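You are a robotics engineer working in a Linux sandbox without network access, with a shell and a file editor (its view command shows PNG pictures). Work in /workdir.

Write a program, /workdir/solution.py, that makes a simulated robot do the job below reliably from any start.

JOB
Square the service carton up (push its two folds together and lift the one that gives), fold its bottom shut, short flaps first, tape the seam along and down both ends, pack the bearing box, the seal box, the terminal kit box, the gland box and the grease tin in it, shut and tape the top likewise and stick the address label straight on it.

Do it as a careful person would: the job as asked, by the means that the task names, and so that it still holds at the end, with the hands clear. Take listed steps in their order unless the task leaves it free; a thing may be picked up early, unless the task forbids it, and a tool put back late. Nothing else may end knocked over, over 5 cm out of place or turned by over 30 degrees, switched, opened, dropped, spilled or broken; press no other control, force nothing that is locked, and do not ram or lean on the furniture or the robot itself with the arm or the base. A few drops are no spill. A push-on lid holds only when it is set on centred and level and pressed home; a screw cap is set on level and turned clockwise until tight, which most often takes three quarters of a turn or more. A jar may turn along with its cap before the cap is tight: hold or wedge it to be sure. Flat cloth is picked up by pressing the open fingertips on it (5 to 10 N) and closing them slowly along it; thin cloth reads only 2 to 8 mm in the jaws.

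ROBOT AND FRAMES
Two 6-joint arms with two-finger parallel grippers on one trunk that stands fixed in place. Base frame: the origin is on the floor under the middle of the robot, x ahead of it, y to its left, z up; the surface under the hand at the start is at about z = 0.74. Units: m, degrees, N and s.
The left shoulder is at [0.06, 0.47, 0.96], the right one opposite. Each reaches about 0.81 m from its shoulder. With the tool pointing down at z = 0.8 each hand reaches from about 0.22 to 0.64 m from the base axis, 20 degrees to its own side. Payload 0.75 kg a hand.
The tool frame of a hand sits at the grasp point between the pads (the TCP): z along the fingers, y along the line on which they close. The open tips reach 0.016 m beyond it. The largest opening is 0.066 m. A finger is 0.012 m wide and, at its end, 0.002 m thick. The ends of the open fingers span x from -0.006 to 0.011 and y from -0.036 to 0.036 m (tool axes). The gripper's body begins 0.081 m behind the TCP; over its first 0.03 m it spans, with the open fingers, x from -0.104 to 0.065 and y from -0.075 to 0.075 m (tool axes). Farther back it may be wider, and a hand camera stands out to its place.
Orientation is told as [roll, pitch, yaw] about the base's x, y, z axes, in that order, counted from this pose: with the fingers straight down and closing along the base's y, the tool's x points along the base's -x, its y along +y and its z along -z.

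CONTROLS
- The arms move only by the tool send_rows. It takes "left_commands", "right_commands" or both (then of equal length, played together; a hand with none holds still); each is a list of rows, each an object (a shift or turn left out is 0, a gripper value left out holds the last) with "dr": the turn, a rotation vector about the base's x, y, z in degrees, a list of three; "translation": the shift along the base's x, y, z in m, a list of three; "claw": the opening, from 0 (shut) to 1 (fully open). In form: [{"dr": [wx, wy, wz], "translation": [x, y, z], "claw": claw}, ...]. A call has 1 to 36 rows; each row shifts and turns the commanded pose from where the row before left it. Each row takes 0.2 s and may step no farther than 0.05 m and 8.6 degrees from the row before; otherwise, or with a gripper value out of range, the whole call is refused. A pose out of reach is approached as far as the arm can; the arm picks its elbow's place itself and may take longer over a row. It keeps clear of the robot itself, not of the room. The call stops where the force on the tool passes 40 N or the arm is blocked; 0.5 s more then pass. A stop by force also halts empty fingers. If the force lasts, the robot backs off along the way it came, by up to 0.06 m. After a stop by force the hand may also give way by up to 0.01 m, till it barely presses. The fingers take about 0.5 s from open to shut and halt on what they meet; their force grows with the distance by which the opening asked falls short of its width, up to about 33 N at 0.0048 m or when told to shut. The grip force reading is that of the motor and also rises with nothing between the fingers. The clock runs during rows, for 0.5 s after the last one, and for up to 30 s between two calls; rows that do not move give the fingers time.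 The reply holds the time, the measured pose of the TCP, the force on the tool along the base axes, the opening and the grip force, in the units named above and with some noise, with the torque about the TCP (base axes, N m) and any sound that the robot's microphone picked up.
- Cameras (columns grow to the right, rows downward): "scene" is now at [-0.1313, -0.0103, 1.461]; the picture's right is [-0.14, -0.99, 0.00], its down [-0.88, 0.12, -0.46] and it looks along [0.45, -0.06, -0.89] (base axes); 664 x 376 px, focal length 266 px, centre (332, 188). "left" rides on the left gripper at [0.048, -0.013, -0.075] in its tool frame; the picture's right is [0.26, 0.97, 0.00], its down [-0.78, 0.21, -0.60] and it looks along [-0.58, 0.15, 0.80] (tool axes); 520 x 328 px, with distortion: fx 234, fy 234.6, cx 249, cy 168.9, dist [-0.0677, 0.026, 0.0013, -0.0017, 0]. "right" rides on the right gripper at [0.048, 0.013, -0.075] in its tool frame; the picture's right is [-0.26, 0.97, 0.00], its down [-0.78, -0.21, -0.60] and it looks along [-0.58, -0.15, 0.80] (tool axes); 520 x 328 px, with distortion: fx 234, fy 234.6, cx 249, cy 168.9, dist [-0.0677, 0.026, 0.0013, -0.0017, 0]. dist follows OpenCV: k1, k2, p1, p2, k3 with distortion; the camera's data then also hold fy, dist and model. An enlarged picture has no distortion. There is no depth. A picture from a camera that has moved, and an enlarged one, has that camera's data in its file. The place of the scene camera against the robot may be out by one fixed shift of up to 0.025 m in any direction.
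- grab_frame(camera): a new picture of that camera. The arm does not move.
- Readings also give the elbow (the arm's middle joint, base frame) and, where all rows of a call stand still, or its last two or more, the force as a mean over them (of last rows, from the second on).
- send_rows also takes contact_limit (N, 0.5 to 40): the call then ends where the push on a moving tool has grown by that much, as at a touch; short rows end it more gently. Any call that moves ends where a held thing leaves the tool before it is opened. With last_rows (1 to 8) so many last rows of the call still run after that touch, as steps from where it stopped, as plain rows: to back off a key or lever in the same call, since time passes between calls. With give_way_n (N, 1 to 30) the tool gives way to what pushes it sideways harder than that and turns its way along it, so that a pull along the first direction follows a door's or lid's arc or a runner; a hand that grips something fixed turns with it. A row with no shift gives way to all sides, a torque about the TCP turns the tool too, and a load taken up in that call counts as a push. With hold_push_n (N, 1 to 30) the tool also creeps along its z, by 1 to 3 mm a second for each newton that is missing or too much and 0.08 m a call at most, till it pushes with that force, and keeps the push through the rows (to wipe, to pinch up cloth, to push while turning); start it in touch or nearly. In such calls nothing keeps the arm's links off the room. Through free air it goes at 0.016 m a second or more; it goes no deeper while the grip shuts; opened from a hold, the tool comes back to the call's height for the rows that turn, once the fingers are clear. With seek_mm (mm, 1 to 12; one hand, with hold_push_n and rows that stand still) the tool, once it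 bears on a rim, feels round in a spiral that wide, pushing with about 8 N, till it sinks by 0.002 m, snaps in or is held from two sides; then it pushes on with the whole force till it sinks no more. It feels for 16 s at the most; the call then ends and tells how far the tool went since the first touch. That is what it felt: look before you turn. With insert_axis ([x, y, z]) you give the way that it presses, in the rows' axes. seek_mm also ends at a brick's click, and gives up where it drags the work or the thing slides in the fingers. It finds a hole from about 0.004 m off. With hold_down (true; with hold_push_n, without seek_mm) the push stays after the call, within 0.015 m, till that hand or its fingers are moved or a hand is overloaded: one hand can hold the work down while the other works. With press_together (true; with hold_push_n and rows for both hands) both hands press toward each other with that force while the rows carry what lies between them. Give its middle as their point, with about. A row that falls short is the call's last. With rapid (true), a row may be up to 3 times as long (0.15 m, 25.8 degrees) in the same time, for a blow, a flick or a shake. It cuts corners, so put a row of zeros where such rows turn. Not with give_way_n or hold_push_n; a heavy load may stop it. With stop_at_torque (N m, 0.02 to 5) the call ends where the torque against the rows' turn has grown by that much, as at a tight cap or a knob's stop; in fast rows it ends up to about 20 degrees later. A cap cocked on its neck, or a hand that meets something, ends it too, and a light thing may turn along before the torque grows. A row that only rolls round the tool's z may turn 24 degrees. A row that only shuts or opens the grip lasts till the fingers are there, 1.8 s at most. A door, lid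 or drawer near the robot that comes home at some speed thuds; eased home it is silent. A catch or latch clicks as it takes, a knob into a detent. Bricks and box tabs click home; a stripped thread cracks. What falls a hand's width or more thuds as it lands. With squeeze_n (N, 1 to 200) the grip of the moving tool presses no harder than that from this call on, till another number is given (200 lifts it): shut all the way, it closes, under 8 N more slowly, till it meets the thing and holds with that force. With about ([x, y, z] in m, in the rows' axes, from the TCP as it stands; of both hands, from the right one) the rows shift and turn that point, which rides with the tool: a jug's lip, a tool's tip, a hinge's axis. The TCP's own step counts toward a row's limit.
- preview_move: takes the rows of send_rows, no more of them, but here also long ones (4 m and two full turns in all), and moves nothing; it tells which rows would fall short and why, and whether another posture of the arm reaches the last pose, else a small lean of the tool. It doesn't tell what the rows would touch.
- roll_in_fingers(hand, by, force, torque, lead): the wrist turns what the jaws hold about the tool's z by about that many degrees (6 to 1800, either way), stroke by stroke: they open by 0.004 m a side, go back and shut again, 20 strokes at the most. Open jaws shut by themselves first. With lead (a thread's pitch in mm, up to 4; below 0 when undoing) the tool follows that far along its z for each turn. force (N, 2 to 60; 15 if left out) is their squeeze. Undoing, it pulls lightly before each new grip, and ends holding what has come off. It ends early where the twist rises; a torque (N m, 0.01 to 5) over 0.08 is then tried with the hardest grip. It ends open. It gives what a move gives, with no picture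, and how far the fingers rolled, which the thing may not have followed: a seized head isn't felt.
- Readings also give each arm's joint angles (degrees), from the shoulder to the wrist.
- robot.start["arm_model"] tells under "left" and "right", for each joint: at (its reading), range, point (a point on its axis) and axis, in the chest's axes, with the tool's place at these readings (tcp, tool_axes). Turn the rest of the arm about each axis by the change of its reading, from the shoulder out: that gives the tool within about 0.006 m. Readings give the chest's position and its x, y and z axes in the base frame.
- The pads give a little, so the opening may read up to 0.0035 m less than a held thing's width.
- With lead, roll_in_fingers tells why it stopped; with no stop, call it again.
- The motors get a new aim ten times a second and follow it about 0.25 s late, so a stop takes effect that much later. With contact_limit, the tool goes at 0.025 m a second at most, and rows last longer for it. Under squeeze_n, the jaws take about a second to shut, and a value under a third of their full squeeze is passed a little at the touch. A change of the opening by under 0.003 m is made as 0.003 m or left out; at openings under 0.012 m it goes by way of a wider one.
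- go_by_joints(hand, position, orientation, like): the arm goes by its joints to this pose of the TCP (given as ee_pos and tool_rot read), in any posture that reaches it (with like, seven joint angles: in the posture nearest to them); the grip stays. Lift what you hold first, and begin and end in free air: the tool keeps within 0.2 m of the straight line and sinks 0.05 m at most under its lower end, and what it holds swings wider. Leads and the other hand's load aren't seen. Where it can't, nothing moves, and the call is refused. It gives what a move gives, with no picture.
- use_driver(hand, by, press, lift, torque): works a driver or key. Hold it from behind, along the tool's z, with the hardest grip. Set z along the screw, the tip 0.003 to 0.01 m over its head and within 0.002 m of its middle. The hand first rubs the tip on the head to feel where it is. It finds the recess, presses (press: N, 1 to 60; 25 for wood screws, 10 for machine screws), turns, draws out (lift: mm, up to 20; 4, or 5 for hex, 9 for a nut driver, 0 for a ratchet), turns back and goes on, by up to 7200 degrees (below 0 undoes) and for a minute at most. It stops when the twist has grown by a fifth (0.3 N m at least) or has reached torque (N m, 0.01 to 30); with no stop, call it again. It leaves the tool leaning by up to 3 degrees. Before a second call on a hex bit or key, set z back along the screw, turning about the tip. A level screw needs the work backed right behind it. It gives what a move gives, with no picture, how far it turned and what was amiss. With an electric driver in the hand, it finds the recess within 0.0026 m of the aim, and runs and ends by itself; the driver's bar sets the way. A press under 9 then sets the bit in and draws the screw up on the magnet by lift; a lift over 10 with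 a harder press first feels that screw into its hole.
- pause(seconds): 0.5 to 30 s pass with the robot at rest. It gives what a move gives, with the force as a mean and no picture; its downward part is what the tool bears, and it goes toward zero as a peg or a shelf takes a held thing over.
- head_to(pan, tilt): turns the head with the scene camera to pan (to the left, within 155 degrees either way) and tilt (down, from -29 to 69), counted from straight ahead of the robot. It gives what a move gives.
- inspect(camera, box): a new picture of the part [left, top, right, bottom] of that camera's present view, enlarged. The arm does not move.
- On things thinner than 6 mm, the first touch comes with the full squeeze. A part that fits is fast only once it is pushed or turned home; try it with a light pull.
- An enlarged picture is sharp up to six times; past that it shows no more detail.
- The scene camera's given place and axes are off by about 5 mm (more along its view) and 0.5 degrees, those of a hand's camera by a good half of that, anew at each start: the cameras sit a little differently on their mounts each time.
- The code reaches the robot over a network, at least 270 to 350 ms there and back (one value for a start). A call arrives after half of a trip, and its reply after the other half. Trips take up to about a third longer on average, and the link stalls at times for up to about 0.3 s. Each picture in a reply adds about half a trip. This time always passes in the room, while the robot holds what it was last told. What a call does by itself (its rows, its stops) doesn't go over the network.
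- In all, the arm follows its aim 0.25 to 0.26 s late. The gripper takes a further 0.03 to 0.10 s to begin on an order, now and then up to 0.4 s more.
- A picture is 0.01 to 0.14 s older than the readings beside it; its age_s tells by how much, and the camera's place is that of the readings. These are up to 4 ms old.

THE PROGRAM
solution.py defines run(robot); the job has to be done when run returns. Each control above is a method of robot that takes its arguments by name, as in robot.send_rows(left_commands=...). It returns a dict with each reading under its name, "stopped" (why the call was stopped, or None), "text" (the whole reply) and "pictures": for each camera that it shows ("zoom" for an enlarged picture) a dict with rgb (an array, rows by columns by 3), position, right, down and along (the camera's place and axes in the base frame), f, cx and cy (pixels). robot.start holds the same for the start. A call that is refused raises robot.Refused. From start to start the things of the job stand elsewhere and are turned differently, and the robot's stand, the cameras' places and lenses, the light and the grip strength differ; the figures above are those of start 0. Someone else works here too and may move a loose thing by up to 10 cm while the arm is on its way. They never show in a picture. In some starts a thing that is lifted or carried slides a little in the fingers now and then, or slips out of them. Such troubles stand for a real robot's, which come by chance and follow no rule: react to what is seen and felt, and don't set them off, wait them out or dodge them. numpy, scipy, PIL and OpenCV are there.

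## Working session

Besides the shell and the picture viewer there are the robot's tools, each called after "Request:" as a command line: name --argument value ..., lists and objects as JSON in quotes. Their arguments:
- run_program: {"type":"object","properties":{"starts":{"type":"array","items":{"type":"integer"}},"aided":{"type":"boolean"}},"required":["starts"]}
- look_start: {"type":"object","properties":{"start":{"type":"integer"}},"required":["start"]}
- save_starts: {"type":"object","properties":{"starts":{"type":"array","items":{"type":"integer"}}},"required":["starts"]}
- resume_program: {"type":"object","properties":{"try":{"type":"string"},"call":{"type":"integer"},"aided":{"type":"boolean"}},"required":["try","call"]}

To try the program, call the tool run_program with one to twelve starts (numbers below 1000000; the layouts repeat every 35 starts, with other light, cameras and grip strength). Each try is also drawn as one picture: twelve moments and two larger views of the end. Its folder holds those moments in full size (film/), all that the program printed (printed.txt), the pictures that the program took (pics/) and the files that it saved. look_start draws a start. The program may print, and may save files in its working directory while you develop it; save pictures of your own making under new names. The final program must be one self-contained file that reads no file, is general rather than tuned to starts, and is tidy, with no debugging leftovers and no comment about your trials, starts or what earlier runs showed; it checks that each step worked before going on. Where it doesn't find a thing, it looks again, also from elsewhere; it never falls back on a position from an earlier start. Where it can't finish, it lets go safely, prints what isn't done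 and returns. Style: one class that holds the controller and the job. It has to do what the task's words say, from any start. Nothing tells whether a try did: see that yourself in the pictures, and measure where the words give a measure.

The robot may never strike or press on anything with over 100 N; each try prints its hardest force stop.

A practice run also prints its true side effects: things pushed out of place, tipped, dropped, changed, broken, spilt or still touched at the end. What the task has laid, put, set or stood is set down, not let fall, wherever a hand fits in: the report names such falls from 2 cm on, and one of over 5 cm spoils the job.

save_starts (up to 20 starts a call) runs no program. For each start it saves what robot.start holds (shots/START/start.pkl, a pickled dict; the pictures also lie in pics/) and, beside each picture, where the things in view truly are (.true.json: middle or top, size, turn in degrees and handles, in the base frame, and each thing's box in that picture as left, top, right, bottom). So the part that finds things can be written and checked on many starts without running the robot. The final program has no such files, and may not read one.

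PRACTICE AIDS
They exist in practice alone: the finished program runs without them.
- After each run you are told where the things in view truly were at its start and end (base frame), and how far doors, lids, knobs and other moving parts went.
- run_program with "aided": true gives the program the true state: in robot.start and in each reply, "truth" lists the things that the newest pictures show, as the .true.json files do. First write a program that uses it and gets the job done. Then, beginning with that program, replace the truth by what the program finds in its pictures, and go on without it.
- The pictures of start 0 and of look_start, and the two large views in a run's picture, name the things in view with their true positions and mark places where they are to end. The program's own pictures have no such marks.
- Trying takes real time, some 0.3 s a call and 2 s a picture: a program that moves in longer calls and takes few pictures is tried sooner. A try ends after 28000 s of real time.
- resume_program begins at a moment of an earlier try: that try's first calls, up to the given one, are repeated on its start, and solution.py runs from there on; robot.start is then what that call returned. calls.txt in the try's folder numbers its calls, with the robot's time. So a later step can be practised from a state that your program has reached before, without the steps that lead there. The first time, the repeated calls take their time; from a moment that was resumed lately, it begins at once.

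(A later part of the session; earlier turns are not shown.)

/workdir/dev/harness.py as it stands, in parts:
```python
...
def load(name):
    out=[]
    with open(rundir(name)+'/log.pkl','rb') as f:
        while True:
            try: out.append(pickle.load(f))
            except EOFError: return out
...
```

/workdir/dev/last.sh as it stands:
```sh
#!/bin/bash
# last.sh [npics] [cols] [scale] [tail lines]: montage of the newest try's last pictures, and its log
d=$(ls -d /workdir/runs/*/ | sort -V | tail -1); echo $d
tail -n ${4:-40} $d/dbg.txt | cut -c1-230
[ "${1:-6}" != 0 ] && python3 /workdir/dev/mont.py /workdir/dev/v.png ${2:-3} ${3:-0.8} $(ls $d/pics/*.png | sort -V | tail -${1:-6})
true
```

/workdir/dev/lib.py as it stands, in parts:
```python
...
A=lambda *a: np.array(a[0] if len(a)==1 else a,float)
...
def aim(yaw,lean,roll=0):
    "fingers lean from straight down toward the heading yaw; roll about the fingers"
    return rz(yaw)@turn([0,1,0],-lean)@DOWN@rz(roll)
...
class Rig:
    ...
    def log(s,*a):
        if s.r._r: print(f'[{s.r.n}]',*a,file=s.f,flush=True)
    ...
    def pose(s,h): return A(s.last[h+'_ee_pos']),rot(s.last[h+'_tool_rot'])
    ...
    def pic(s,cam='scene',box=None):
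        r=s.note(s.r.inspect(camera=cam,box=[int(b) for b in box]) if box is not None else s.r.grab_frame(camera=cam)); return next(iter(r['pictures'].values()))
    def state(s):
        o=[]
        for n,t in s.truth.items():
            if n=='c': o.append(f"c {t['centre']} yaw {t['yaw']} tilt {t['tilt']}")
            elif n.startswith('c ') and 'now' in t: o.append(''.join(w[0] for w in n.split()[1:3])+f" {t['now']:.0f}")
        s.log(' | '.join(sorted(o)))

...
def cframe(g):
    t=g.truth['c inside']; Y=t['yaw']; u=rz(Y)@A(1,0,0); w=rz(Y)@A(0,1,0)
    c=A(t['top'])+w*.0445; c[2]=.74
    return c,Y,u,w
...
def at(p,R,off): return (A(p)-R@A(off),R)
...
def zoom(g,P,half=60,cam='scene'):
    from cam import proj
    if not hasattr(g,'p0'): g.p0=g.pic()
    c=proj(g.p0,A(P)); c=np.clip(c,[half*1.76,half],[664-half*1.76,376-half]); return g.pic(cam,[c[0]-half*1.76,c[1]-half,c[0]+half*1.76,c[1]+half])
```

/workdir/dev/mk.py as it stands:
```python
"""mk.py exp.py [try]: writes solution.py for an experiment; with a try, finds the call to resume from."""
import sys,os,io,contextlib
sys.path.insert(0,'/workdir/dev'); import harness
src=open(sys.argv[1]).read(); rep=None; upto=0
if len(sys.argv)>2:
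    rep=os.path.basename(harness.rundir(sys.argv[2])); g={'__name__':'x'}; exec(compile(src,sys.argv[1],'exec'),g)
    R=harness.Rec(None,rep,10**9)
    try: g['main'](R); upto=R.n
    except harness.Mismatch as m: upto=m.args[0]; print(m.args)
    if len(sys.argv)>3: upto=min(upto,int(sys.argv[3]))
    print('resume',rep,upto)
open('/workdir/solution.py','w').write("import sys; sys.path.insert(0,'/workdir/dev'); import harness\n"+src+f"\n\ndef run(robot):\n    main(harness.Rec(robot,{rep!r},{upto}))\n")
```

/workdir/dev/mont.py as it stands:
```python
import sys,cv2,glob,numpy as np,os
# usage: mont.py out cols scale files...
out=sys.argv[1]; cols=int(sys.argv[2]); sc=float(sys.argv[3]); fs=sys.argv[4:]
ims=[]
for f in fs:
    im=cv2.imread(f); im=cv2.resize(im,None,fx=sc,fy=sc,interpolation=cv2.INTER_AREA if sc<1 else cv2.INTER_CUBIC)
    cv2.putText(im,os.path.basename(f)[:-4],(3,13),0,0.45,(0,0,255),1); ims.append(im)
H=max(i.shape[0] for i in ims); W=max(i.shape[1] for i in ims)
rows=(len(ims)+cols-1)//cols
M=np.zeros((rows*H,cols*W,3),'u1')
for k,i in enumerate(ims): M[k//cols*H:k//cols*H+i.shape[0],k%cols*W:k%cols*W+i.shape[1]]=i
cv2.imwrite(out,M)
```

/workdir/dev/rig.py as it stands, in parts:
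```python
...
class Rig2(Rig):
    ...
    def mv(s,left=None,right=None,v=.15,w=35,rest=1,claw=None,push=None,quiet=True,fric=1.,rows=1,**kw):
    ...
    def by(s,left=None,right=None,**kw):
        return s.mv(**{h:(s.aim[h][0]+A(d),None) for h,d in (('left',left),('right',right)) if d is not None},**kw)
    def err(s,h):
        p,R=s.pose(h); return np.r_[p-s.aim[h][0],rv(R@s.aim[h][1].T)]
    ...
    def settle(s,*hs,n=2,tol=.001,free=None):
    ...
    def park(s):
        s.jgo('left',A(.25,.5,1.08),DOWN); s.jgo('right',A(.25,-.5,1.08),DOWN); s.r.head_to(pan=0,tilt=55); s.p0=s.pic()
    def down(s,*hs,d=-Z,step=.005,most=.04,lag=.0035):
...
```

```bash
cd /workdir; dev/last.sh 12 3 0.6 70
```

```text
/workdir/runs/027_start21/
[4] bb 0 | bw 178 | c [0.44, 0.035, 0.742] yaw -90.0 tilt 0 | fb 0 | ft 0 | lb 0 | lt 0 | lw 2
[8] touch left [0.4411 0.1739 0.7578] [ 1.6 -3.6  5.2] 1
[8] touch right [ 0.4371 -0.2579  0.7636] [-2.4  0.6  4.8] 1
[12] l [0.44   0.1742 0.7577] err [ 0.5 -3.3  2.9] [-0.2 -0.2  0.4] felt [-0.2  1.2 -0.8] F [0.5, 0.5, 4.1] q [ 29  38  99  37  36 -89] 0.0198
[12] r [ 0.4398 -0.259   0.7711] err [ 0.3 -0.5  0. ] [-0.2  0.2  0.1] felt [ 1.1  1.  -0.8] F [-0.2, 0.4, -6.5] q [ 21  32 107  31  38  -3] 0.0339
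[24] l [0.4405 0.175  0.7573] err [ 1.  -2.5  2.5] [-0.2 -0.1  0.5] felt [-0.3  0.9 -0.8] F [1.6, -0.7, 6.3] q [ 29  38  99  37  36 -89] 0.02
[24] r [ 0.4404 -0.2333  0.7704] err [ 0.9 -6.8 -0.7] [-0.4  0.4 -0.7] felt [ 1.3  3.6 -1.4] F [8.3, 0.5, -6.7] q [ 24  33 104  30  38   2] 0.0344
[24] hover 0.006800000000000028
[26] span 0.00013675085793035668
[27] span 0.0009884919340699683
[28] span 0.0019243127217144496
[28] l [0.4418 0.1741 0.757 ] err [ 1.3 -0.9 -0.3] [-0.2  0.5  0.6] felt [  0.6 -11.4 -11.1] F [1.5, 11.3, 15.8] q [ 29  38  98  37  37 -89] 0.0195
[28] r [ 0.4412 -0.2284  0.8203] err [ 0.8 -5.2 -2.3] [-0.2  0.6 -0.9] felt [ 0.3 13.1 -1.5] F [-1.3, -13.1, -6.1] q [ 25  27 102  25  45   9] 0.0358
[29] bb 0 | bt 0 | bw 178 | c [0.443, 0.047, 0.756] yaw -91.0 tilt 7 | fb 0 | ft 0 | lb 0 | lt 0 | lw 2 | rb -0
[35] l [0.442  0.1745 0.7571] err [ 1.5 -0.5 -0.2] [ 0.2  0.2 -0.7] felt [  1.9  -1.8 -11.5] F [-3.8, 2.1, 16.5] q [ 29  38  98  36  37 -89] 0.0197
[35] r [ 0.4399 -0.2587  0.7722] err [ 0.4 -0.2 -0.4] [ 0.1 -0.  -0.2] felt [-0.5 -0.2  0.4] F [4.6, 1.8, -5.0] q [ 21  32 107  31  38  -4] 0.0339
[47] l [0.4421 0.1746 0.757 ] err [ 1.6 -0.4 -0.3] [ 0.2  0.2 -0.7] felt [  1.8  -1.8 -11.4] F [-2.0, 1.3, 16.3] q [ 29  38  98  36  37 -89] 0.0197
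[47] r [ 0.4401 -0.2329  0.771 ] err [ 0.6 -6.4 -1.6] [-0.5  0.2 -0.4] felt [0.5 2.8 0.3] F [6.5, 0.5, -7.4] q [ 24  33 104  29  38   2] 0.0344
[47] hover 0.007400000000000073
[49] span -1.2233032369635133e-05
[50] span 0.0010790870941408404
[51] span 0.0019127406936023106
[51] l [0.4427 0.1746 0.7572] err [0.6 0.  0.2] [-0.1  0.4  1. ] felt [ -0.3 -10.7 -10.1] F [-1.0, 11.2, 7.9] q [ 29  38  98  36  37 -88] 0.0198
[51] r [ 0.4402 -0.2276  0.8219] err [ 0.1 -4.8 -1.3] [ 0.   0.3 -0.7] felt [-0.2 12.5 -1.7] F [-2.0, -14.2, -4.5] q [ 25  27 103  26  45   9] 0.0358
[52] bb 0 | bt 0 | bw 178 | c [0.444, 0.048, 0.756] yaw -91.0 tilt 7 | fb 0 | ft 0 | lb 0 | lt 0 | lw 2 | rb -0
[58] l [0.4423 0.1757 0.7574] err [0.2 1.1 0.4] [ 0.  -0.1  0.2] felt [ -0.3  -0.1 -10. ] F [6.0, -3.4, 6.9] q [ 29  38  99  36  36 -89] 0.0202
[58] r [ 0.4394 -0.2591  0.7691] err [-0.1 -0.6 -0.5] [0.1 0.  0. ] felt [-0.3  0.   0.2] F [-6.3, -2.8, 2.5] q [ 21  32 107  32  38  -4] 0.0342
[74] l [0.4414 0.1768 0.7574] err [-0.7  2.2  0.4] [0.1 0.1 0.6] felt [  0.   -0.6 -10.2] F [1.7, -1.4, 8.7] q [ 29  38  99  36  36 -89] 0.0198
[74] r [ 0.4414 -0.2308  0.7691] err [ 1.9 -8.3 -0.5] [-0.5  0.4 -0.7] felt [ 1.7  4.7 -2.1] F [2.4, -3.3, -3.7] q [ 24  34 104  30  38   2] 0.0347
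[74] hover 0.00550000000000006
[76] span 8.833424903009757e-05
[77] span 0.0013068232842390892
[78] span 0.0019348363255456968
[78] l [0.4426 0.1767 0.7571] err [ 1.2 -0.1 -0.3] [-0.2  0.5  0.8] felt [ -0.  -11.1 -10.6] F [-3.0, 13.3, 13.0] q [ 29  38  99  37  37 -89] 0.0197
[78] r [ 0.4414 -0.2258  0.8182] err [ 0.  -5.1 -3.1] [-0.3  0.7 -0.6] felt [ 0.6 13.1 -1.1] F [2.4, -13.8, -5.5] q [ 25  28 102  25  45   9] 0.036
[79] bb 0 | bt 0 | bw 178 | c [0.444, 0.05, 0.756] yaw -91.0 tilt 7 | fb 0 | ft 0 | lb 0 | lt 0 | lw 2 | rb -0
[85] l [0.4397 0.1735 0.7552] err [-1.7 -4.8 -1.4] [0.1 0.5 0.9] felt [-1.9  0.2 -6.2] F [5.6, -2.5, 13.2] q [  27   39  101   49   36 -101] 0.0194
[85] r [ 0.4311 -0.1481  0.9011] err [-10.3  10.3  -1.3] [0.3 0.2 1.3] felt [ 0.8 -1.   0.9] F [-8.5, -5.0, -1.5] q [34 24 90 20 57 23] 0.0342
[86] bb 0 | bt 0 | bw 178 | c [0.442, 0.043, 0.742] yaw -91.0 tilt 0 | fb 0 | ft 0 | lb 0 | lt 0 | lw 2 | rb -0
[90] l [0.437  0.0749 0.766 ] err [-4.4 -7.6  2.9] [-0.2  0.  -0.6] felt [-0.6  1.4  1.2] F [-5.9, 4.1, 4.1] q [  33   46   94   82   41 -125] 0.0198
[90] r [ 0.4323 -0.1646  0.9295] err [-9.1  8.2 -3.3] [0.1 0.5 0.9] felt [ 0.6 -1.5  1.5] F [8.6, 6.2, -2.4] q [32 21 89 20 61 23] 0.0342
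[91] bb 0 | bt 0 | bw 178 | c [0.442, 0.042, 0.742] yaw -90.0 tilt 0 | fb 0 | ft 0 | lb 0 | lt 0 | lw 2 | rb -0
[92] l [0.4371 0.0751 0.7655] err [-4.3 -7.4  2.4] [-0.3  0.1 -0.7] felt [-0.3  1.8  0.8] F [-6.4, 3.1, 4.5] q [  32   46   94   82   41 -125] 0.0198
[92] r [ 0.433  -0.1629  0.9132] err [ -8.4   3.9 -11.9] [-0.7  1.2  0.5] felt [-0.8 -2.3  0.9] F [-5.5, -4.5, 0.6] q [33 22 90 20 60 24] 0.0342
[93] bb 0 | bt 0 | bw 178 | c [0.442, 0.042, 0.742] yaw -90.0 tilt 0 | fb 0 | ft 0 | lb 0 | lt 0 | lw 2 | rb -0
[94] l [0.4421 0.2411 0.8527] err [ 0.7 -1.4 -0.4] [0.1 0.1 0. ] felt [-0.8  1.2  1.1] F [8.6, -2.9, -5.5] q [  11   26  111   66   55 -126] 0.0198
[94] r [ 0.4327 -0.1624  0.9129] err [ -8.7   4.4 -12.2] [-0.8  1.2  0.6] felt [-0.6 -2.4  1.2] F [-5.0, -3.9, 0.7] q [33 23 90 20 60 24] 0.0342
[95] bb 0 | bt 0 | bw 178 | c [0.442, 0.042, 0.742] yaw -90.0 tilt 0 | fb 0 | ft 0 | lb 0 | lt 0 | lw 2 | rb -0
[96] l [0.4418 0.2411 0.853 ] err [ 0.4 -1.4 -0.1] [ 0.1  0.1 -0.1] felt [-0.3  0.9  0.8] F [7.4, -1.6, -5.9] q [  11   26  111   66   55 -126] 0.0198
[96] r [ 0.4317 -0.1399  0.9102] err [ -9.7   0.3 -13.7] [-1.3  1.5  1.1] felt [ 1.1 -0.3  0.5] F [-7.9, -6.1, -1.4] q [35 25 86 19 61 26] 0.0342
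[97] bb 0 | bt 0 | bw 178 | c [0.442, 0.042, 0.742] yaw -90.0 tilt 0 | fb 0 | ft 0 | lb 0 | lt 0 | lw 2 | rb -0
[98] l [0.4414 0.2414 0.8532] err [ 0.  -1.1  0.1] [ 0.1  0.1 -0.1] felt [-0.   0.6  0.6] F [6.4, -1.0, -5.5] q [  11   26  111   66   55 -126] 0.0198
[98] r [ 0.4319 -0.1152  0.9061] err [ -9.5  -1.2 -12.5] [-1.3  1.5  1. ] felt [ 1.7  0.8 -0.1] F [-8.8, -7.1, -1.6] q [38 28 81 18 62 29] 0.0342
[99] bb 0 | bt 0 | bw 178 | c [0.442, 0.042, 0.742] yaw -90.0 tilt 0 | fb 0 | ft 0 | lb 0 | lt 0 | lw 2 | rb -0
[100] l [0.4412 0.2414 0.8535] err [-0.2 -1.1  0.4] [ 0.1  0.1 -0.1] felt [0.1 0.5 0.4] F [6.0, -1.3, -4.2] q [  11   26  111   66   55 -126] 0.0198
[100] r [ 0.4332 -0.087   0.8999] err [-8.2  2.1 -9.3] [-1.   1.   0.8] felt [ 1.3 -0.1  0.6] F [-9.1, -7.5, 0.5] q [40 32 76 17 61 32] 0.0342
[101] bb 0 | bt 0 | bw 178 | c [0.442, 0.042, 0.742] yaw -90.0 tilt 0 | fb 0 | ft 0 | lb 0 | lt 0 | lw 2 | rb -0
[102] l [0.441  0.2414 0.8537] err [-0.4 -1.1  0.6] [ 0.1  0.1 -0.2] felt [0.5 0.2 0.2] F [5.2, -0.7, -4.3] q [  11   26  111   66   55 -126] 0.0198
[102] r [ 0.4332 -0.0606  0.8886] err [-8.2  2.8 -5.8] [-0.8  0.6  0.8] felt [ 1.5  0.1 -0.1] F [-8.5, -8.2, 0.2] q [42 36 72 17 61 35] 0.0342
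[103] bb 0 | bt 0 | bw 178 | c [0.442, 0.042, 0.742] yaw -90.0 tilt 0 | fb 0 | ft 0 | lb 0 | lt 0 | lw 2 | rb -0
[106] l [0.4408 0.2414 0.8544] err [-0.6 -1.1  1.3] [ 0.1  0.1 -0.1] felt [0.4 0.3 0.1] F [4.0, -0.8, -3.4] q [  11   26  111   66   55 -126] 0.0198
[106] r [ 0.4359 -0.1444  0.9264] err [-5.5  1.7 -0.1] [-0.1  0.4  0.3] felt [ 1.6 -0.2  0. ] F [9.0, 6.2, 0.2] q [34 23 86 19 61 26] 0.0342
[107] bb 0 | bt 0 | bw 178 | c [0.442, 0.042, 0.742] yaw -90.0 tilt 0 | fb 0 | ft 0 | lb 0 | lt 0 | lw 2 | rb -0
[109] l [0.4406 0.2415 0.8546] err [-0.8 -1.   1.5] [ 0.1  0.1 -0.2] felt [ 0.9 -0.1 -0.2] F [3.9, -0.6, -2.8] q [  11   26  111   66   55 -126] 0.0198
[109] r [ 0.4388 -0.194   0.9736] err [-2.6  2.1 -2.9] [-0.4  0.6  0.2] felt [ 1.1 -0.4  1.6] F [2.5, 1.5, -6.0] q [29 16 87 19 69 23] 0.0342
[110] bb 0 | bt 0 | bw 178 | c [0.442, 0.042, 0.742] yaw -90.0 tilt 0 | fb 0 | ft 0 | lb 0 | lt 0 | lw 2 | rb -0
```

View /workdir/dev/v.png

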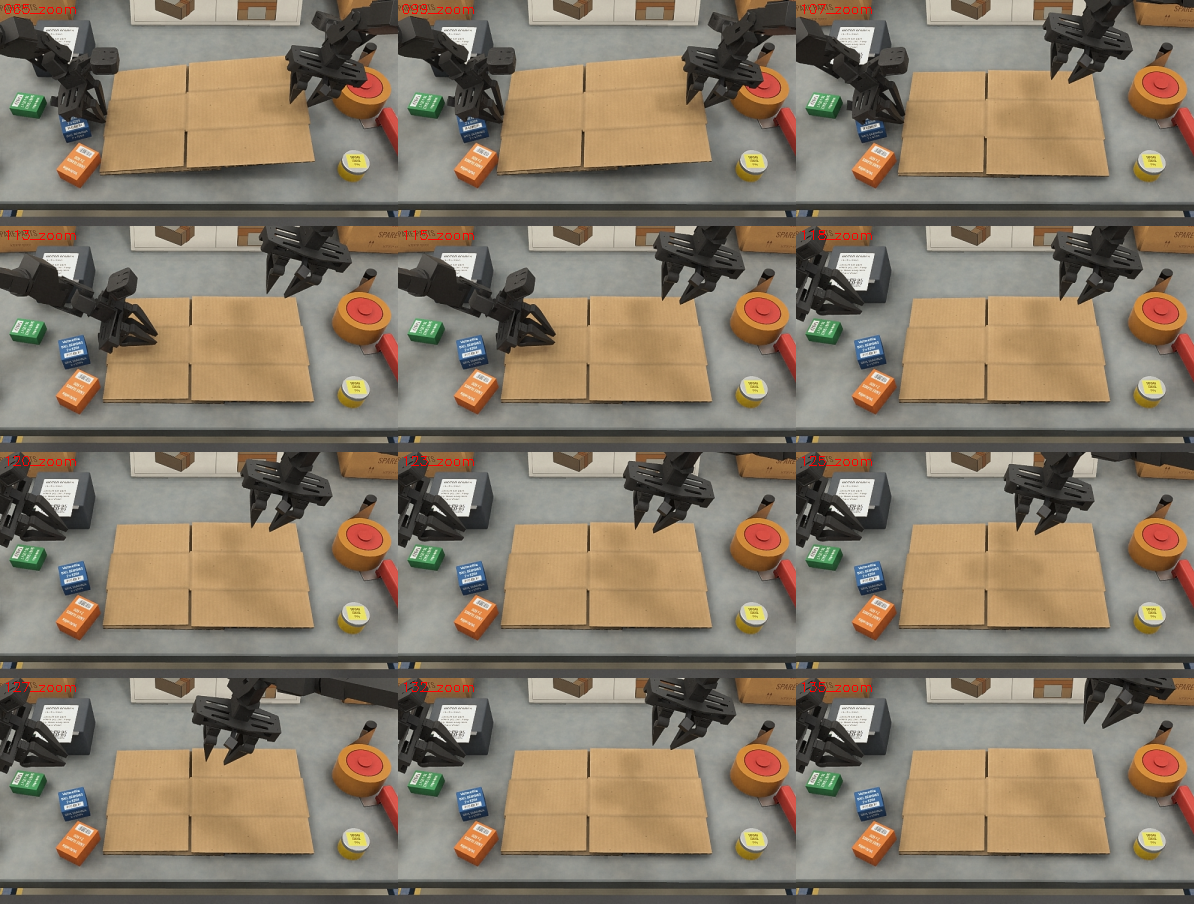

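```bash
cd /workdir; cat > dev/e11.py <<'E'
from rig import *
def main(robot):
    g=Rig2(robot); g.park(); g.state()
    c,Y,u,w=cframe(g); P=lambda a,b,z:c+a*u+b*w+z*Z
    R={'left':aim(Y,20,-90),'right':aim(Y+180,20,90)}; op=.04
    low={h:A(0,-np.sign(R[h][2,1])*op/2,.016) for h in H}; U={'left':-.130,'right':.302}
    g.mv(**{h:at(P(U[h],0,.12),R[h],low[h]) for h in H},claw=op/.066)
    g.mv(**{h:at(P(U[h],0,.008),R[h],low[h]) for h in H},v=.08)
    t0=g.down(*H); g.pic('left'); g.pic('right')
    for hl in (0,.0025,.005):
      for hr in (.003,.005,.007,.009,.011):
        g.mv(left=(t0['left'][0]+Z*hl,R['left']),right=(t0['right'][0]+Z*hr,R['right']),push={'left':-Z*5*(hl==0),'right':0*Z}); g.settle(*(H if hl else ['right']))
        for k in range(10):
            g.by(right=-u*.004,v=.03); g.settle('right',n=1,free=u)
            if g.err('right')[:3]@u>.006: break
        else:
            g.log(hl,hr,'slipped'); g.by(right=Z*.01); g.mv(right=(t0['right'][0]+Z*.02,R['right'])); continue
        for h in H: g.aim[h]=g.pose(h)
        out=[]; a0=g.aim['right']
        g.mv(push={'left':u*10-Z*5*(hl==0),'right':-u*10},rows=3,fric=0); hs=[round((g.pose(h)[0][2]-t0[h][0][2])*1e3,1) for h in H]
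        for f in (10,15,20,26):
            g.mv(right=(a0[0]+Z*.012,None),push={'left':u*f-Z*5*(hl==0),'right':-u*f+Z*0},rows=3,v=.03); zoom(g,P(.05,0,.05),70)
            out.append((f,g.truth['c left wall']['now'],g.truth['c']['tilt'],round((g.pose('left')[0][2]-t0['left'][0][2])*1e3,1),round((g.pose('right')[0]-a0[0])@u*1e3)))
            if g.truth['c left wall']['now']>3.5: break
        g.log(hl,hr,hs,out,g.truth['c']['centre'][1])
        g.mv(right=a0,push={'left':u*8,'right':-u*8},rows=3); g.mv(push={'left':0*Z,'right':Z*0},rows=3); g.by(right=u*.008)
E
python3 dev/mk.py dev/e11.py
```

```text
(no output)
```

Request:
run_program --starts '[21]' --aided true

```text
start 21: the program ran to its end; ended at 439 s after 333 calls; force stops 4, the hardest at 40 N; side effects: sp carton back bottom is still touched; picture: runs/028_start21/film.png
truly, at the start (base frame, m): service carton middle [0.44, 0.035, 0.742], turned -90.0 degrees; bearing box middle [0.418, 0.226, 0.757], turned -71.0 degrees; service carton inside top [0.395, 0.035, 0.828], turned -90.0 degrees; seal box middle [0.474, 0.336, 0.752], turned 170.0 degrees; terminal kit box middle [0.316, 0.41, 0.758], turned 76.0 degrees; gland box middle [0.322, 0.205, 0.756], turned 61.0 degrees; grease tin middle [0.32, -0.32, 0.758], turned -90.0 degrees; address label middle [0.59, 0.28, 0.815], turned -90.0 degrees; service carton front bottom flap middle [0.346, 0.035, 0.742], turned to 0.0 degrees (shut 90.0, open 0.0); service carton left bottom flap middle [0.35, 0.07, 0.749], turned to 0.0 degrees (shut 90.0, open 0.0); service carton back bottom flap middle [0.346, -0.135, 0.752], turned to 0.0 degrees (shut 90.0, open 0.0); service carton left wall middle [0.44, 0.07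, 0.749], turned to 2.0 degrees (shut 90.0, open 0.0); service carton back wall middle [0.44, -0.135, 0.752], turned to 178.0 degrees (shut 90.0, open 0.0); label feeder middle [0.616, 0.28, 0.777], turned -90.0 degrees; service carton left top flap middle [0.53, 0.07, 0.749], turned to 0.0 degrees (shut 90.0, open 0.0); service carton front top flap middle [0.534, 0.035, 0.742], turned to 0.0 degrees (shut 90.0, open 0.0)
truly, at the end (base frame, m): service carton middle [0.58, -0.13, 0.746], turned -104.0 degrees; bearing box middle [0.418, 0.229, 0.757], turned -70.0 degrees; service carton inside top [0.536, -0.122, 0.833], turned -104.0 degrees; seal box middle [0.474, 0.336, 0.752], turned 170.0 degrees; terminal kit box middle [0.316, 0.41, 0.758], turned 76.0 degrees; gland box middle [0.322, 0.205, 0.756], turned 61.0 degrees; grease tin middle [0.307, -0.379, 0.758], turned -116.0 degrees; address label middle [0.59, 0.28, 0.815], turned -90.0 degrees; service carton back bottom flap middle [0.447, -0.272, 0.75], turned to 0.4 degrees (shut 90.0, open 0.0); service carton right bottom flap middle [0.442, -0.306, 0.742], turned to -0.0 degrees (shut 90.0, open 0.0); service carton back wall middle [0.537, -0.295, 0.75], turned to 178.0 degrees (shut 90.0, open 0.0); service carton front bottom flap middle [0.489, -0.107, 0.746], turned to 0.2 degrees (shut 90.0, open 0.0); service carton left bottom flap middle [0.502, -0.074, 0.754], turned to 0.1 degrees (shut 90.0, open 0.0); service carton back top flap middle [0.628, -0.319, 0.75], turned to 0.1 degrees (shut 90.0, open 0.0); label feeder middle [0.616, 0.28, 0.777], turned -90.0 degrees; red tape gun middle [0.479, -0.462, 0.769], turned -26.0 degrees
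truly, parts that move: service carton front bottom flap turns from 90 (shut) to 0 (open) degrees: 0 at the start, 0 to 0.2 on the way, 0.2 at the end; service carton left bottom flap turns from 90 (shut) to 0 (open) degrees: 0 at the start, 0 to 0.1 on the way, 0.1 at the end; service carton back bottom flap turns from 90 (shut) to 0 (open) degrees: 0 at the start, 0 to 0.4 on the way, 0.4 at the end; service carton left wall turns from 90 (shut) to 0 (open) degrees: 2 at the start, 2 to 2 on the way, 2 at the end; service carton back wall turns from 90 (shut) to 0 (open) degrees: 178 at the start, 178 to 178 on the way, 178 at the end; service carton left top flap turns from 90 (shut) to 0 (open) degrees: 0 at the start, 0 to 0 on the way, 0 at the end; service carton front top flap turns from 90 (shut) to 0 (open) degrees: 0 at the start, 0 to 0 on the way, 0 at the end; service carton back top flap turns from 90 (shut) to 0 (open) degrees: 0 at the start, 0 to 0.1 on the way, 0.1 at the end
```

```bash
cd /workdir; dev/last.sh 0 3 0.6 30
```

```text
/workdir/runs/028_start21/
[4] bb 0 | bw 178 | c [0.44, 0.035, 0.742] yaw -90.0 tilt 0 | fb 0 | ft 0 | lb 0 | lt 0 | lw 2
[8] touch right [ 0.4373 -0.254   0.7645] [-2.2 -0.3  4.6] 1
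[9] touch left [0.4391 0.1509 0.7608] [-0.4 -0.8  5.9] 2
[34] STOPPED stopped in row 4 (right hand): the arm was blocked (hand on something outside); the commanded pose is now the measured o
[35] 0 0.003 [np.float64(0.3), np.float64(3.3)] [(10, 2.0, 1, np.float64(0.5), -1), (15, 2.0, 2, np.float64(0.6), -2), (20, 2.0, 2, np.float64(0.8), -2), (26, 2.0, 0, np.float64(1.3), -2)] 0.044
[58] 0 0.005 [np.float64(3.9), np.float64(8.8)] [(10, 2.0, 2, np.float64(5.8), -24), (15, 2.0, 2, np.float64(8.1), -35), (20, 2.0, 1, np.float64(9.6), -46), (26, 2.0, 0, np.float64(13.5), -59)] -0.011
[81] 0 0.007 [np.float64(2.1), np.float64(9.8)] [(10, 2.0, 1, np.float64(3.1), -17), (15, 2.0, 0, np.float64(5.5), -26), (20, 2.0, 0, np.float64(8.4), -39), (26, 2.0, 0, np.float64(9.5), -52)] -0.017
[101] 0 0.009 [np.float64(2.1), np.float64(10.4)] [(10, 2.0, 2, np.float64(2.7), -7), (15, 2.0, 1, np.float64(5.1), -19), (20, 2.0, 0, np.float64(8.3), -30), (26, 2.0, 0, np.float64(10.0), -43)] -0.044
[119] 0 0.011 [np.float64(2.5), np.float64(11.0)] [(10, 2.0, 2, np.float64(3.0), -10), (15, 2.0, 0, np.float64(3.8), -21), (20, 2.0, 0, np.float64(6.7), -32), (26, 2.0, 0, np.float64(9.3), -46)] -0.07
[123] STOPPED stopped in row 2 (right hand): the force on the tool passed its limit at 40 N (the readings are from after the stop); th
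[141] 0.0025 0.003 slipped
[146] STOPPED stopped in row 2 (right hand): the force on the tool passed its limit at 40 N (the readings are from after the stop); th
[163] 0.0025 0.005 slipped
[183] 0.0025 0.007 [np.float64(7.5), np.float64(10.0)] [(10, 2.0, 2, np.float64(8.1), -17), (15, 2.0, 0, np.float64(8.8), -28), (20, 2.0, 0, np.float64(11.0), -41), (26, 2.0, 0, np.float64(13.5), -54)] -0.049
[201] 0.0025 0.009 [np.float64(6.2), np.float64(10.5)] [(10, 2.0, 1, np.float64(6.8), -11), (15, 2.0, 1, np.float64(8.8), -20), (20, 2.0, 0, np.float64(10.9), -32), (26, 2.0, 0, np.float64(13.4), -44)] -0.086
[220] 0.0025 0.011 [np.float64(7.7), np.float64(11.0)] [(10, 2.0, 0, np.float64(11.9), -12), (15, 2.0, 0, np.float64(13.2), -22), (20, 2.0, 0, np.float64(16.0), -32), (26, 2.0, 0, np.float64(20.2), -46)] -0.1
[225] STOPPED stopped in row 2 (right hand): the force on the tool passed its limit at 40 N (the readings are from after the stop); th
[242] 0.005 0.003 slipped
[250] STOPPED stopped in row 2 (right hand): the force on the tool passed its limit at 40 N (the readings are from after the stop); th
[264] 0.005 0.005 slipped
[286] 0.005 0.007 [np.float64(10.0), np.float64(10.0)] [(10, 2.0, 2, np.float64(9.6), -24), (15, 2.0, 2, np.float64(10.0), -35), (20, 2.0, 2, np.float64(11.5), -47), (26, 2.0, 2, np.float64(14.6), -59)] -0.079
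[311] 0.005 0.009 [np.float64(7.2), np.float64(10.3)] [(10, 2.0, 2, np.float64(7.9), -17), (15, 2.0, 2, np.float64(9.6), -29), (20, 2.0, 2, np.float64(13.0), -40), (26, 2.0, 2, np.float64(14.5), -53)] -0.091
[330] 0.005 0.011 [np.float64(8.4), np.float64(10.8)] [(10, 2.0, 2, np.float64(11.5), -10), (15, 2.0, 2, np.float64(17.6), -20), (20, 2.0, 2, np.float64(22.6), -30), (26, 2.0, 2, np.float64(25.6), -44)] -0.125
```

```bash
cd /workdir; ls runs/028_start21/pics/*.png | sort -V | head -12 | xargs -n1 basename | tr '\n' ' '; python3 dev/mont.py dev/v.png 3 0.6 $(ls runs/028_start21/pics/*.png | sort -V | sed -n '5,13p'); python3 - <<'E'
import sys; sys.path.insert(0,'dev')
from harness import *
L=load('028')
for i in range(9,52):
    n,k,r=L[i]
    if 'left_ee_pos' in r and n=='send_rows': print(i,r['left_ee_pos'],r['right_ee_pos'],r['right_ft_force'],r['stopped'] and 'STOP')
E
```

```text
000_left.png 000_right.png 000_scene.png 005_scene.png 014_left.png 015_right.png 036_zoom.png 038_zoom.png 041_zoom.png 043_zoom.png 064_zoom.png 067_zoom.png 9 [0.4391, 0.1509, 0.7608] [0.4374, -0.254, 0.7641] [-9.0, -6.5, 19.9] None
10 [0.4389, 0.1509, 0.761] [0.437, -0.2541, 0.7643] [-4.8, -0.6, 2.7] None
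13 [0.4384, 0.151, 0.7612] [0.4373, -0.2538, 0.7656] [6.8, 2.8, -6.0] None
14 [0.4384, 0.1511, 0.7612] [0.4391, -0.254, 0.7674] [1.0, 0.7, -6.4] None
15 [0.4383, 0.1512, 0.7612] [0.4403, -0.2511, 0.7687] [-7.6, -3.1, 2.8] None
16 [0.4382, 0.1513, 0.7612] [0.4404, -0.2506, 0.7675] [-7.2, -2.7, 2.6] None
17 [0.4381, 0.1513, 0.7612] [0.4396, -0.2463, 0.7677] [-6.6, -4.1, 3.5] None
18 [0.438, 0.1514, 0.7612] [0.4386, -0.2423, 0.7674] [-7.2, -4.0, 3.7] None
19 [0.438, 0.1514, 0.7612] [0.4388, -0.2393, 0.7672] [-6.8, -2.6, 4.0] None
20 [0.4379, 0.1515, 0.7612] [0.4383, -0.2348, 0.7668] [-6.6, -3.6, 3.3] None
21 [0.4379, 0.1515, 0.7612] [0.4408, -0.2339, 0.7675] [-7.9, -2.8, 2.2] None
22 [0.4377, 0.1514, 0.7609] [0.4413, -0.2302, 0.7674] [-6.8, -4.6, 1.9] None
23 [0.4377, 0.1515, 0.7609] [0.4401, -0.23, 0.7671] [8.2, 4.1, -5.4] None
24 [0.4377, 0.1517, 0.7609] [0.4419, -0.2293, 0.7675] [-7.6, -6.2, 2.5] None
25 [0.4377, 0.1518, 0.7609] [0.4389, -0.2291, 0.7666] [9.9, 1.6, -4.8] None
26 [0.4379, 0.1519, 0.7609] [0.4398, -0.2288, 0.7673] [-6.4, -7.2, 3.0] None
27 [0.438, 0.1511, 0.7611] [0.4397, -0.2277, 0.7678] [-1.6, -10.8, -2.6] None
28 [0.4381, 0.1512, 0.7613] [0.4398, -0.2274, 0.7774] [1.7, -9.1, -8.2] None
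30 [0.4382, 0.1507, 0.7614] [0.4407, -0.2269, 0.7793] [0.9, -14.8, -7.8] None
32 [0.4381, 0.1503, 0.7616] [0.4418, -0.2264, 0.7806] [1.0, -18.4, -6.3] None
34 [0.4412, 0.1526, 0.7621] [0.4442, -0.2266, 0.782] [5.0, 3.0, -1.0] STOP
36 [0.4325, 0.1298, 0.7701] [0.4355, -0.208, 0.7776] [-1.4, -1.0, 4.0] None
37 [0.4429, 0.146, 0.77] [0.4414, -0.2222, 0.7738] [0.4, 0.5, 3.8] None
38 [0.4428, 0.1461, 0.7701] [0.4439, -0.2326, 0.773] [7.6, 4.0, -6.5] None
39 [0.4401, 0.1474, 0.7645] [0.443, -0.2506, 0.7759] [9.1, 4.0, -5.6] None
40 [0.4398, 0.1476, 0.7642] [0.4407, -0.2523, 0.7722] [-1.1, -0.3, 4.0] None
41 [0.4393, 0.1476, 0.7638] [0.4407, -0.2525, 0.7719] [0.5, -0.1, 8.0] None
42 [0.4391, 0.1478, 0.7635] [0.4426, -0.2517, 0.772] [-9.2, -4.6, 8.3] None
43 [0.4388, 0.1479, 0.7633] [0.4427, -0.2519, 0.7719] [5.6, -0.1, 10.6] None
44 [0.4386, 0.1482, 0.763] [0.4438, -0.2492, 0.7717] [-9.2, -6.6, 9.2] None
45 [0.4385, 0.1482, 0.7628] [0.4437, -0.2492, 0.7717] [4.9, -1.5, 12.0] None
46 [0.4383, 0.1483, 0.7626] [0.4439, -0.2463, 0.7718] [-7.4, -6.1, 12.0] None
47 [0.438, 0.1484, 0.7624] [0.4437, -0.2465, 0.7718] [7.2, -1.5, 13.0] None
48 [0.4379, 0.1484, 0.7622] [0.444, -0.2462, 0.7717] [-4.8, -8.2, 13.0] None
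49 [0.4378, 0.1485, 0.762] [0.4438, -0.2461, 0.7718] [8.1, -2.7, 14.0] None
50 [0.4284, 0.1309, 0.7647] [0.4314, -0.226, 0.7733] [2.2, -1.2, -0.9] None
51 [0.425, 0.1228, 0.7666] [0.4256, -0.2218, 0.7815] [5.4, 2.4, -6.1] None
```

View /workdir/dev/v.png

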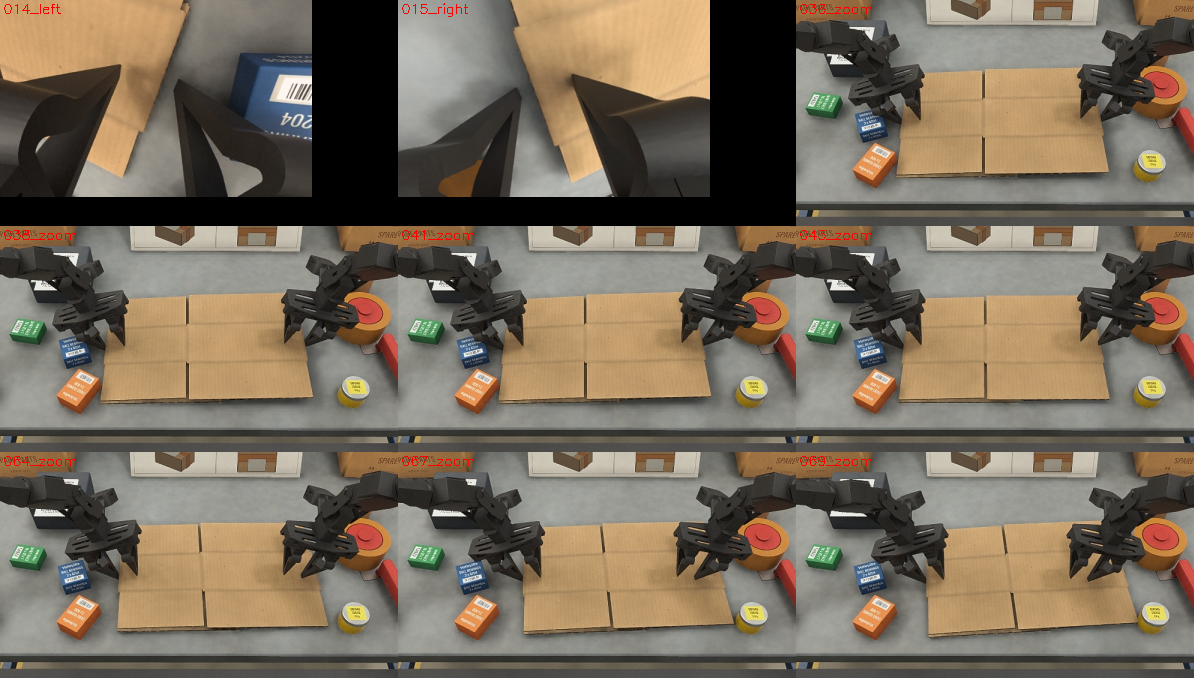

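```bash
cd /workdir; cat > dev/e11.py <<'E'
from rig import *
def main(robot):
    g=Rig2(robot); g.park(); g.state()
    c,Y,u,w=cframe(g); P=lambda a,b,z:c+a*u+b*w+z*Z; c0=c
    R={'left':aim(Y,20,-90),'right':aim(Y+180,20,90)}; op=.04
    low={h:A(0,-np.sign(R[h][2,1])*op/2,.016) for h in H}; U={'left':-.130,'right':.302}
    g.mv(**{h:at(P(U[h],0,.12),R[h],low[h]) for h in H},claw=op/.066)
    g.mv(**{h:at(P(U[h],0,.008),R[h],low[h]) for h in H},v=.08)
    t0=g.down(*H)
    for hl in (0,.002,.004):
      for hr in (.005,.007,.009,.011):
        g.by(left=Z*.015-u*.004,right=Z*.015+u*.004); zoom(g,P(.05,0,.05),70); c=cframe(g)[0]; s=u*((c-c0)@u)
        T={'left':t0['left'][0]+Z*hl+s+u*.002,'right':t0['right'][0]+Z*hr+s}
        g.mv(**{h:[(T[h]+Z*.015,R[h]),(T[h],R[h])] for h in H},v=.05); g.settle(*H)
        while g.err('left')[:3]@u>-.004 and (g.aim['left'][0]-t0['left'][0])@u<.012:
            g.by(left=u*.004,v=.03); g.settle('left',n=1,free=u)
        for k in range(8):
            g.by(right=-u*.004,v=.03); g.settle('right',n=1,free=u)
            if g.err('right')[:3]@u>.006: break
        else:
            g.log(hl,hr,'slipped'); continue
        for h in H: g.aim[h]=g.pose(h)
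        out=[]; a0=g.aim['right']; hs=[float(round((g.pose(h)[0][2]-t0[h][0][2])*1e3,1)) for h in H]
        g.mv(push={'left':u*10,'right':-u*10},rows=3,fric=0)
        for f in (10,15,20):
            g.mv(right=(a0[0]+Z*.012,None),push={'left':u*f,'right':-u*f},rows=3,v=.03); zoom(g,P(.05,0,.05),70)
            out.append((f,g.truth['c left wall']['now'],g.truth['c']['tilt'],float(round((g.pose('left')[0][2]-t0['left'][0][2])*1e3,1)),round((g.pose('right')[0]-a0[0])@u*1e3)))
            if g.truth['c left wall']['now']>3.5 or out[-1][-1]<-10: break
        g.log(hl,hr,hs,out,g.truth['c']['centre'][1])
        g.mv(right=a0,push={'left':u*8,'right':-u*8},rows=3); g.mv(push={'left':0*Z,'right':Z*0},rows=3)
E
python3 dev/mk.py dev/e11.py
```

```text
(no output)
```

Request:
run_program --starts '[21]' --aided true

```text
start 21: the program ran to its end; ended at 427 s after 320 calls; force stops 1, the hardest at 40 N; side effects: sp carton back is still touched; picture: runs/029_start21/film.png
truly, at the start (base frame, m): service carton middle [0.44, 0.035, 0.742], turned -90.0 degrees; bearing box middle [0.418, 0.226, 0.757], turned -71.0 degrees; service carton inside top [0.395, 0.035, 0.828], turned -90.0 degrees; seal box middle [0.474, 0.336, 0.752], turned 170.0 degrees; terminal kit box middle [0.316, 0.41, 0.758], turned 76.0 degrees; gland box middle [0.322, 0.205, 0.756], turned 61.0 degrees; grease tin middle [0.32, -0.32, 0.758], turned -90.0 degrees; address label middle [0.59, 0.28, 0.815], turned -90.0 degrees; service carton front bottom flap middle [0.346, 0.035, 0.742], turned to 0.0 degrees (shut 90.0, open 0.0); service carton left bottom flap middle [0.35, 0.07, 0.749], turned to 0.0 degrees (shut 90.0, open 0.0); service carton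 back bottom flap middle [0.346, -0.135, 0.752], turned to 0.0 degrees (shut 90.0, open 0.0); service carton left wall middle [0.44, 0.07, 0.749], turned to 2.0 degrees (shut 90.0, open 0.0); service carton back wall middle [0.44, -0.135, 0.752], turned to 178.0 degrees (shut 90.0, open 0.0); label feeder middle [0.616, 0.28, 0.777], turned -90.0 degrees; service carton left top flap middle [0.53, 0.07, 0.749], turned to 0.0 degrees (shut 90.0, open 0.0); service carton front top flap middle [0.534, 0.035, 0.742], turned to 0.0 degrees (shut 90.0, open 0.0)
truly, at the end (base frame, m): service carton middle [0.449, 0.01, 0.743], turned -86.0 degrees; bearing box middle [0.411, 0.236, 0.757], turned -73.0 degrees; service carton inside top [0.404, 0.006, 0.83], turned -86.0 degrees; seal box middle [0.474, 0.336, 0.752], turned 170.0 degrees; terminal kit box middle [0.316, 0.41, 0.758], turned 76.0 degrees; gland box middle [0.322, 0.207, 0.756], turned 63.0 degrees; grease tin middle [0.32, -0.32, 0.758], turned -90.0 degrees; address label middle [0.59, 0.28, 0.815], turned -90.0 degrees; service carton right bottom flap middle [0.375, -0.201, 0.744], turned to -0.0 degrees (shut 90.0, open 0.0); service carton back wall middle [0.462, -0.159, 0.751], turned to 178.0 degrees (shut 90.0, open 0.0); service carton left wall middle [0.446, 0.045, 0.75], turned to 2.0 degrees (shut 90.0, open 0.0); service carton back bottom flap middle [0.368, -0.167, 0.751], turned to 0.0 degrees (shut 90.0, open 0.0); service carton left top flap middle [0.536, 0.052, 0.75], turned to 0.1 degrees (shut 90.0, open 0.0); service carton left bottom flap middle [0.357, 0.038, 0.75], turned to 0.1 degrees (shut 90.0, open 0.0); service carton back top flap middle [0.555, -0.152, 0.751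], turned to 0.0 degrees (shut 90.0, open 0.0); red tape gun middle [0.464, -0.386, 0.769], turned 10.0 degrees
truly, parts that move: service carton front bottom flap turns from 90 (shut) to 0 (open) degrees: 0 at the start, 0 to 0 on the way, 0 at the end; service carton left bottom flap turns from 90 (shut) to 0 (open) degrees: 0 at the start, 0 to 0.1 on the way, 0.1 at the end; service carton back bottom flap turns from 90 (shut) to 0 (open) degrees: 0 at the start, 0 to 0 on the way, 0 at the end; service carton left wall turns from 90 (shut) to 0 (open) degrees: 2 at the start, 2 to 6.5 on the way, 2 at the end; service carton back wall turns from 90 (shut) to 0 (open) degrees: 178 at the start, 173.5 to 178 on the way, 178 at the end; service carton left top flap turns from 90 (shut) to 0 (open) degrees: 0 at the start, 0 to 0.1 on the way, 0.1 at the end; service carton front top flap turns from 90 (shut) to 0 (open) degrees: 0 at the start, 0 to 0 on the way, 0 at the end; service carton back top flap turns from 90 (shut) to 0 (open) degrees: 0 at the start, 0 to 0 on the way, 0 at the end
```

```bash
cd /workdir; dev/last.sh 0 3 0.6 30
```

```text
/workdir/runs/029_start21/
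[4] bb 0 | bw 178 | c [0.44, 0.035, 0.742] yaw -90.0 tilt 0 | fb 0 | ft 0 | lb 0 | lt 0 | lw 2
[8] touch right [ 0.4372 -0.2539  0.7645] [-2.3 -0.2  4.6] 1
[9] touch left [0.4397 0.1511 0.7607] [ 0.2 -0.6  5.8] 2
[32] 0 0.005 [0.4, 4.3] [(10, 2.0, 1, 0.8, -1), (15, 2.0, 2, 0.7, -1), (20, 2.0, 2, 0.9, -2)] 0.046
[60] 0 0.007 [0.4, 6.7] [(10, 2.0, 1, 0.6, -1), (15, 6.5, 1, 0.7, -2)] 0.05
[69] STOPPED stopped in row 2 (left hand): the force on the tool passed its limit at 40 N (the readings are from after the stop); the
[87] 0 0.009 [0.1, 9.7] [(10, 6.5, 0, 0.3, -1)] 0.037
[113] 0 0.011 [0.3, 10.7] [(10, 2.0, 2, 0.9, -1), (15, 6.0, 0, 1.0, -2)] 0.034
[142] 0.002 0.005 [3.3, 3.9] [(10, 2.0, 1, 4.5, 0), (15, 2.0, 2, 4.3, -1), (20, 2.0, 2, 4.9, -1)] 0.034
[169] 0.002 0.007 [0.9, 6.4] [(10, 2.0, 2, 1.4, 0), (15, 2.0, 2, 1.3, -1), (20, 2.0, 2, 1.5, -1)] 0.036
[191] 0.002 0.009 [3.3, 8.8] [(10, 5.6, 0, 4.0, 0)] 0.035
[217] 0.002 0.011 [2.6, 9.8] [(10, 6.0, 0, 3.0, -1)] 0.033
[247] 0.004 0.005 [5.0, 4.0] [(10, 2.0, 1, 6.0, 0), (15, 2.0, 1, 6.5, -1), (20, 2.0, 1, 6.7, -1)] 0.035
[271] 0.004 0.007 [4.4, 7.2] [(10, 4.7, 0, 4.4, -1)] 0.036
[296] 0.004 0.009 [2.6, 7.1] [(10, 4.1, 1, 3.4, -1)] 0.034
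[318] 0.004 0.011 [3.9, 10.5] [(10, 2.0, 0, 7.3, -23)] 0.011
```

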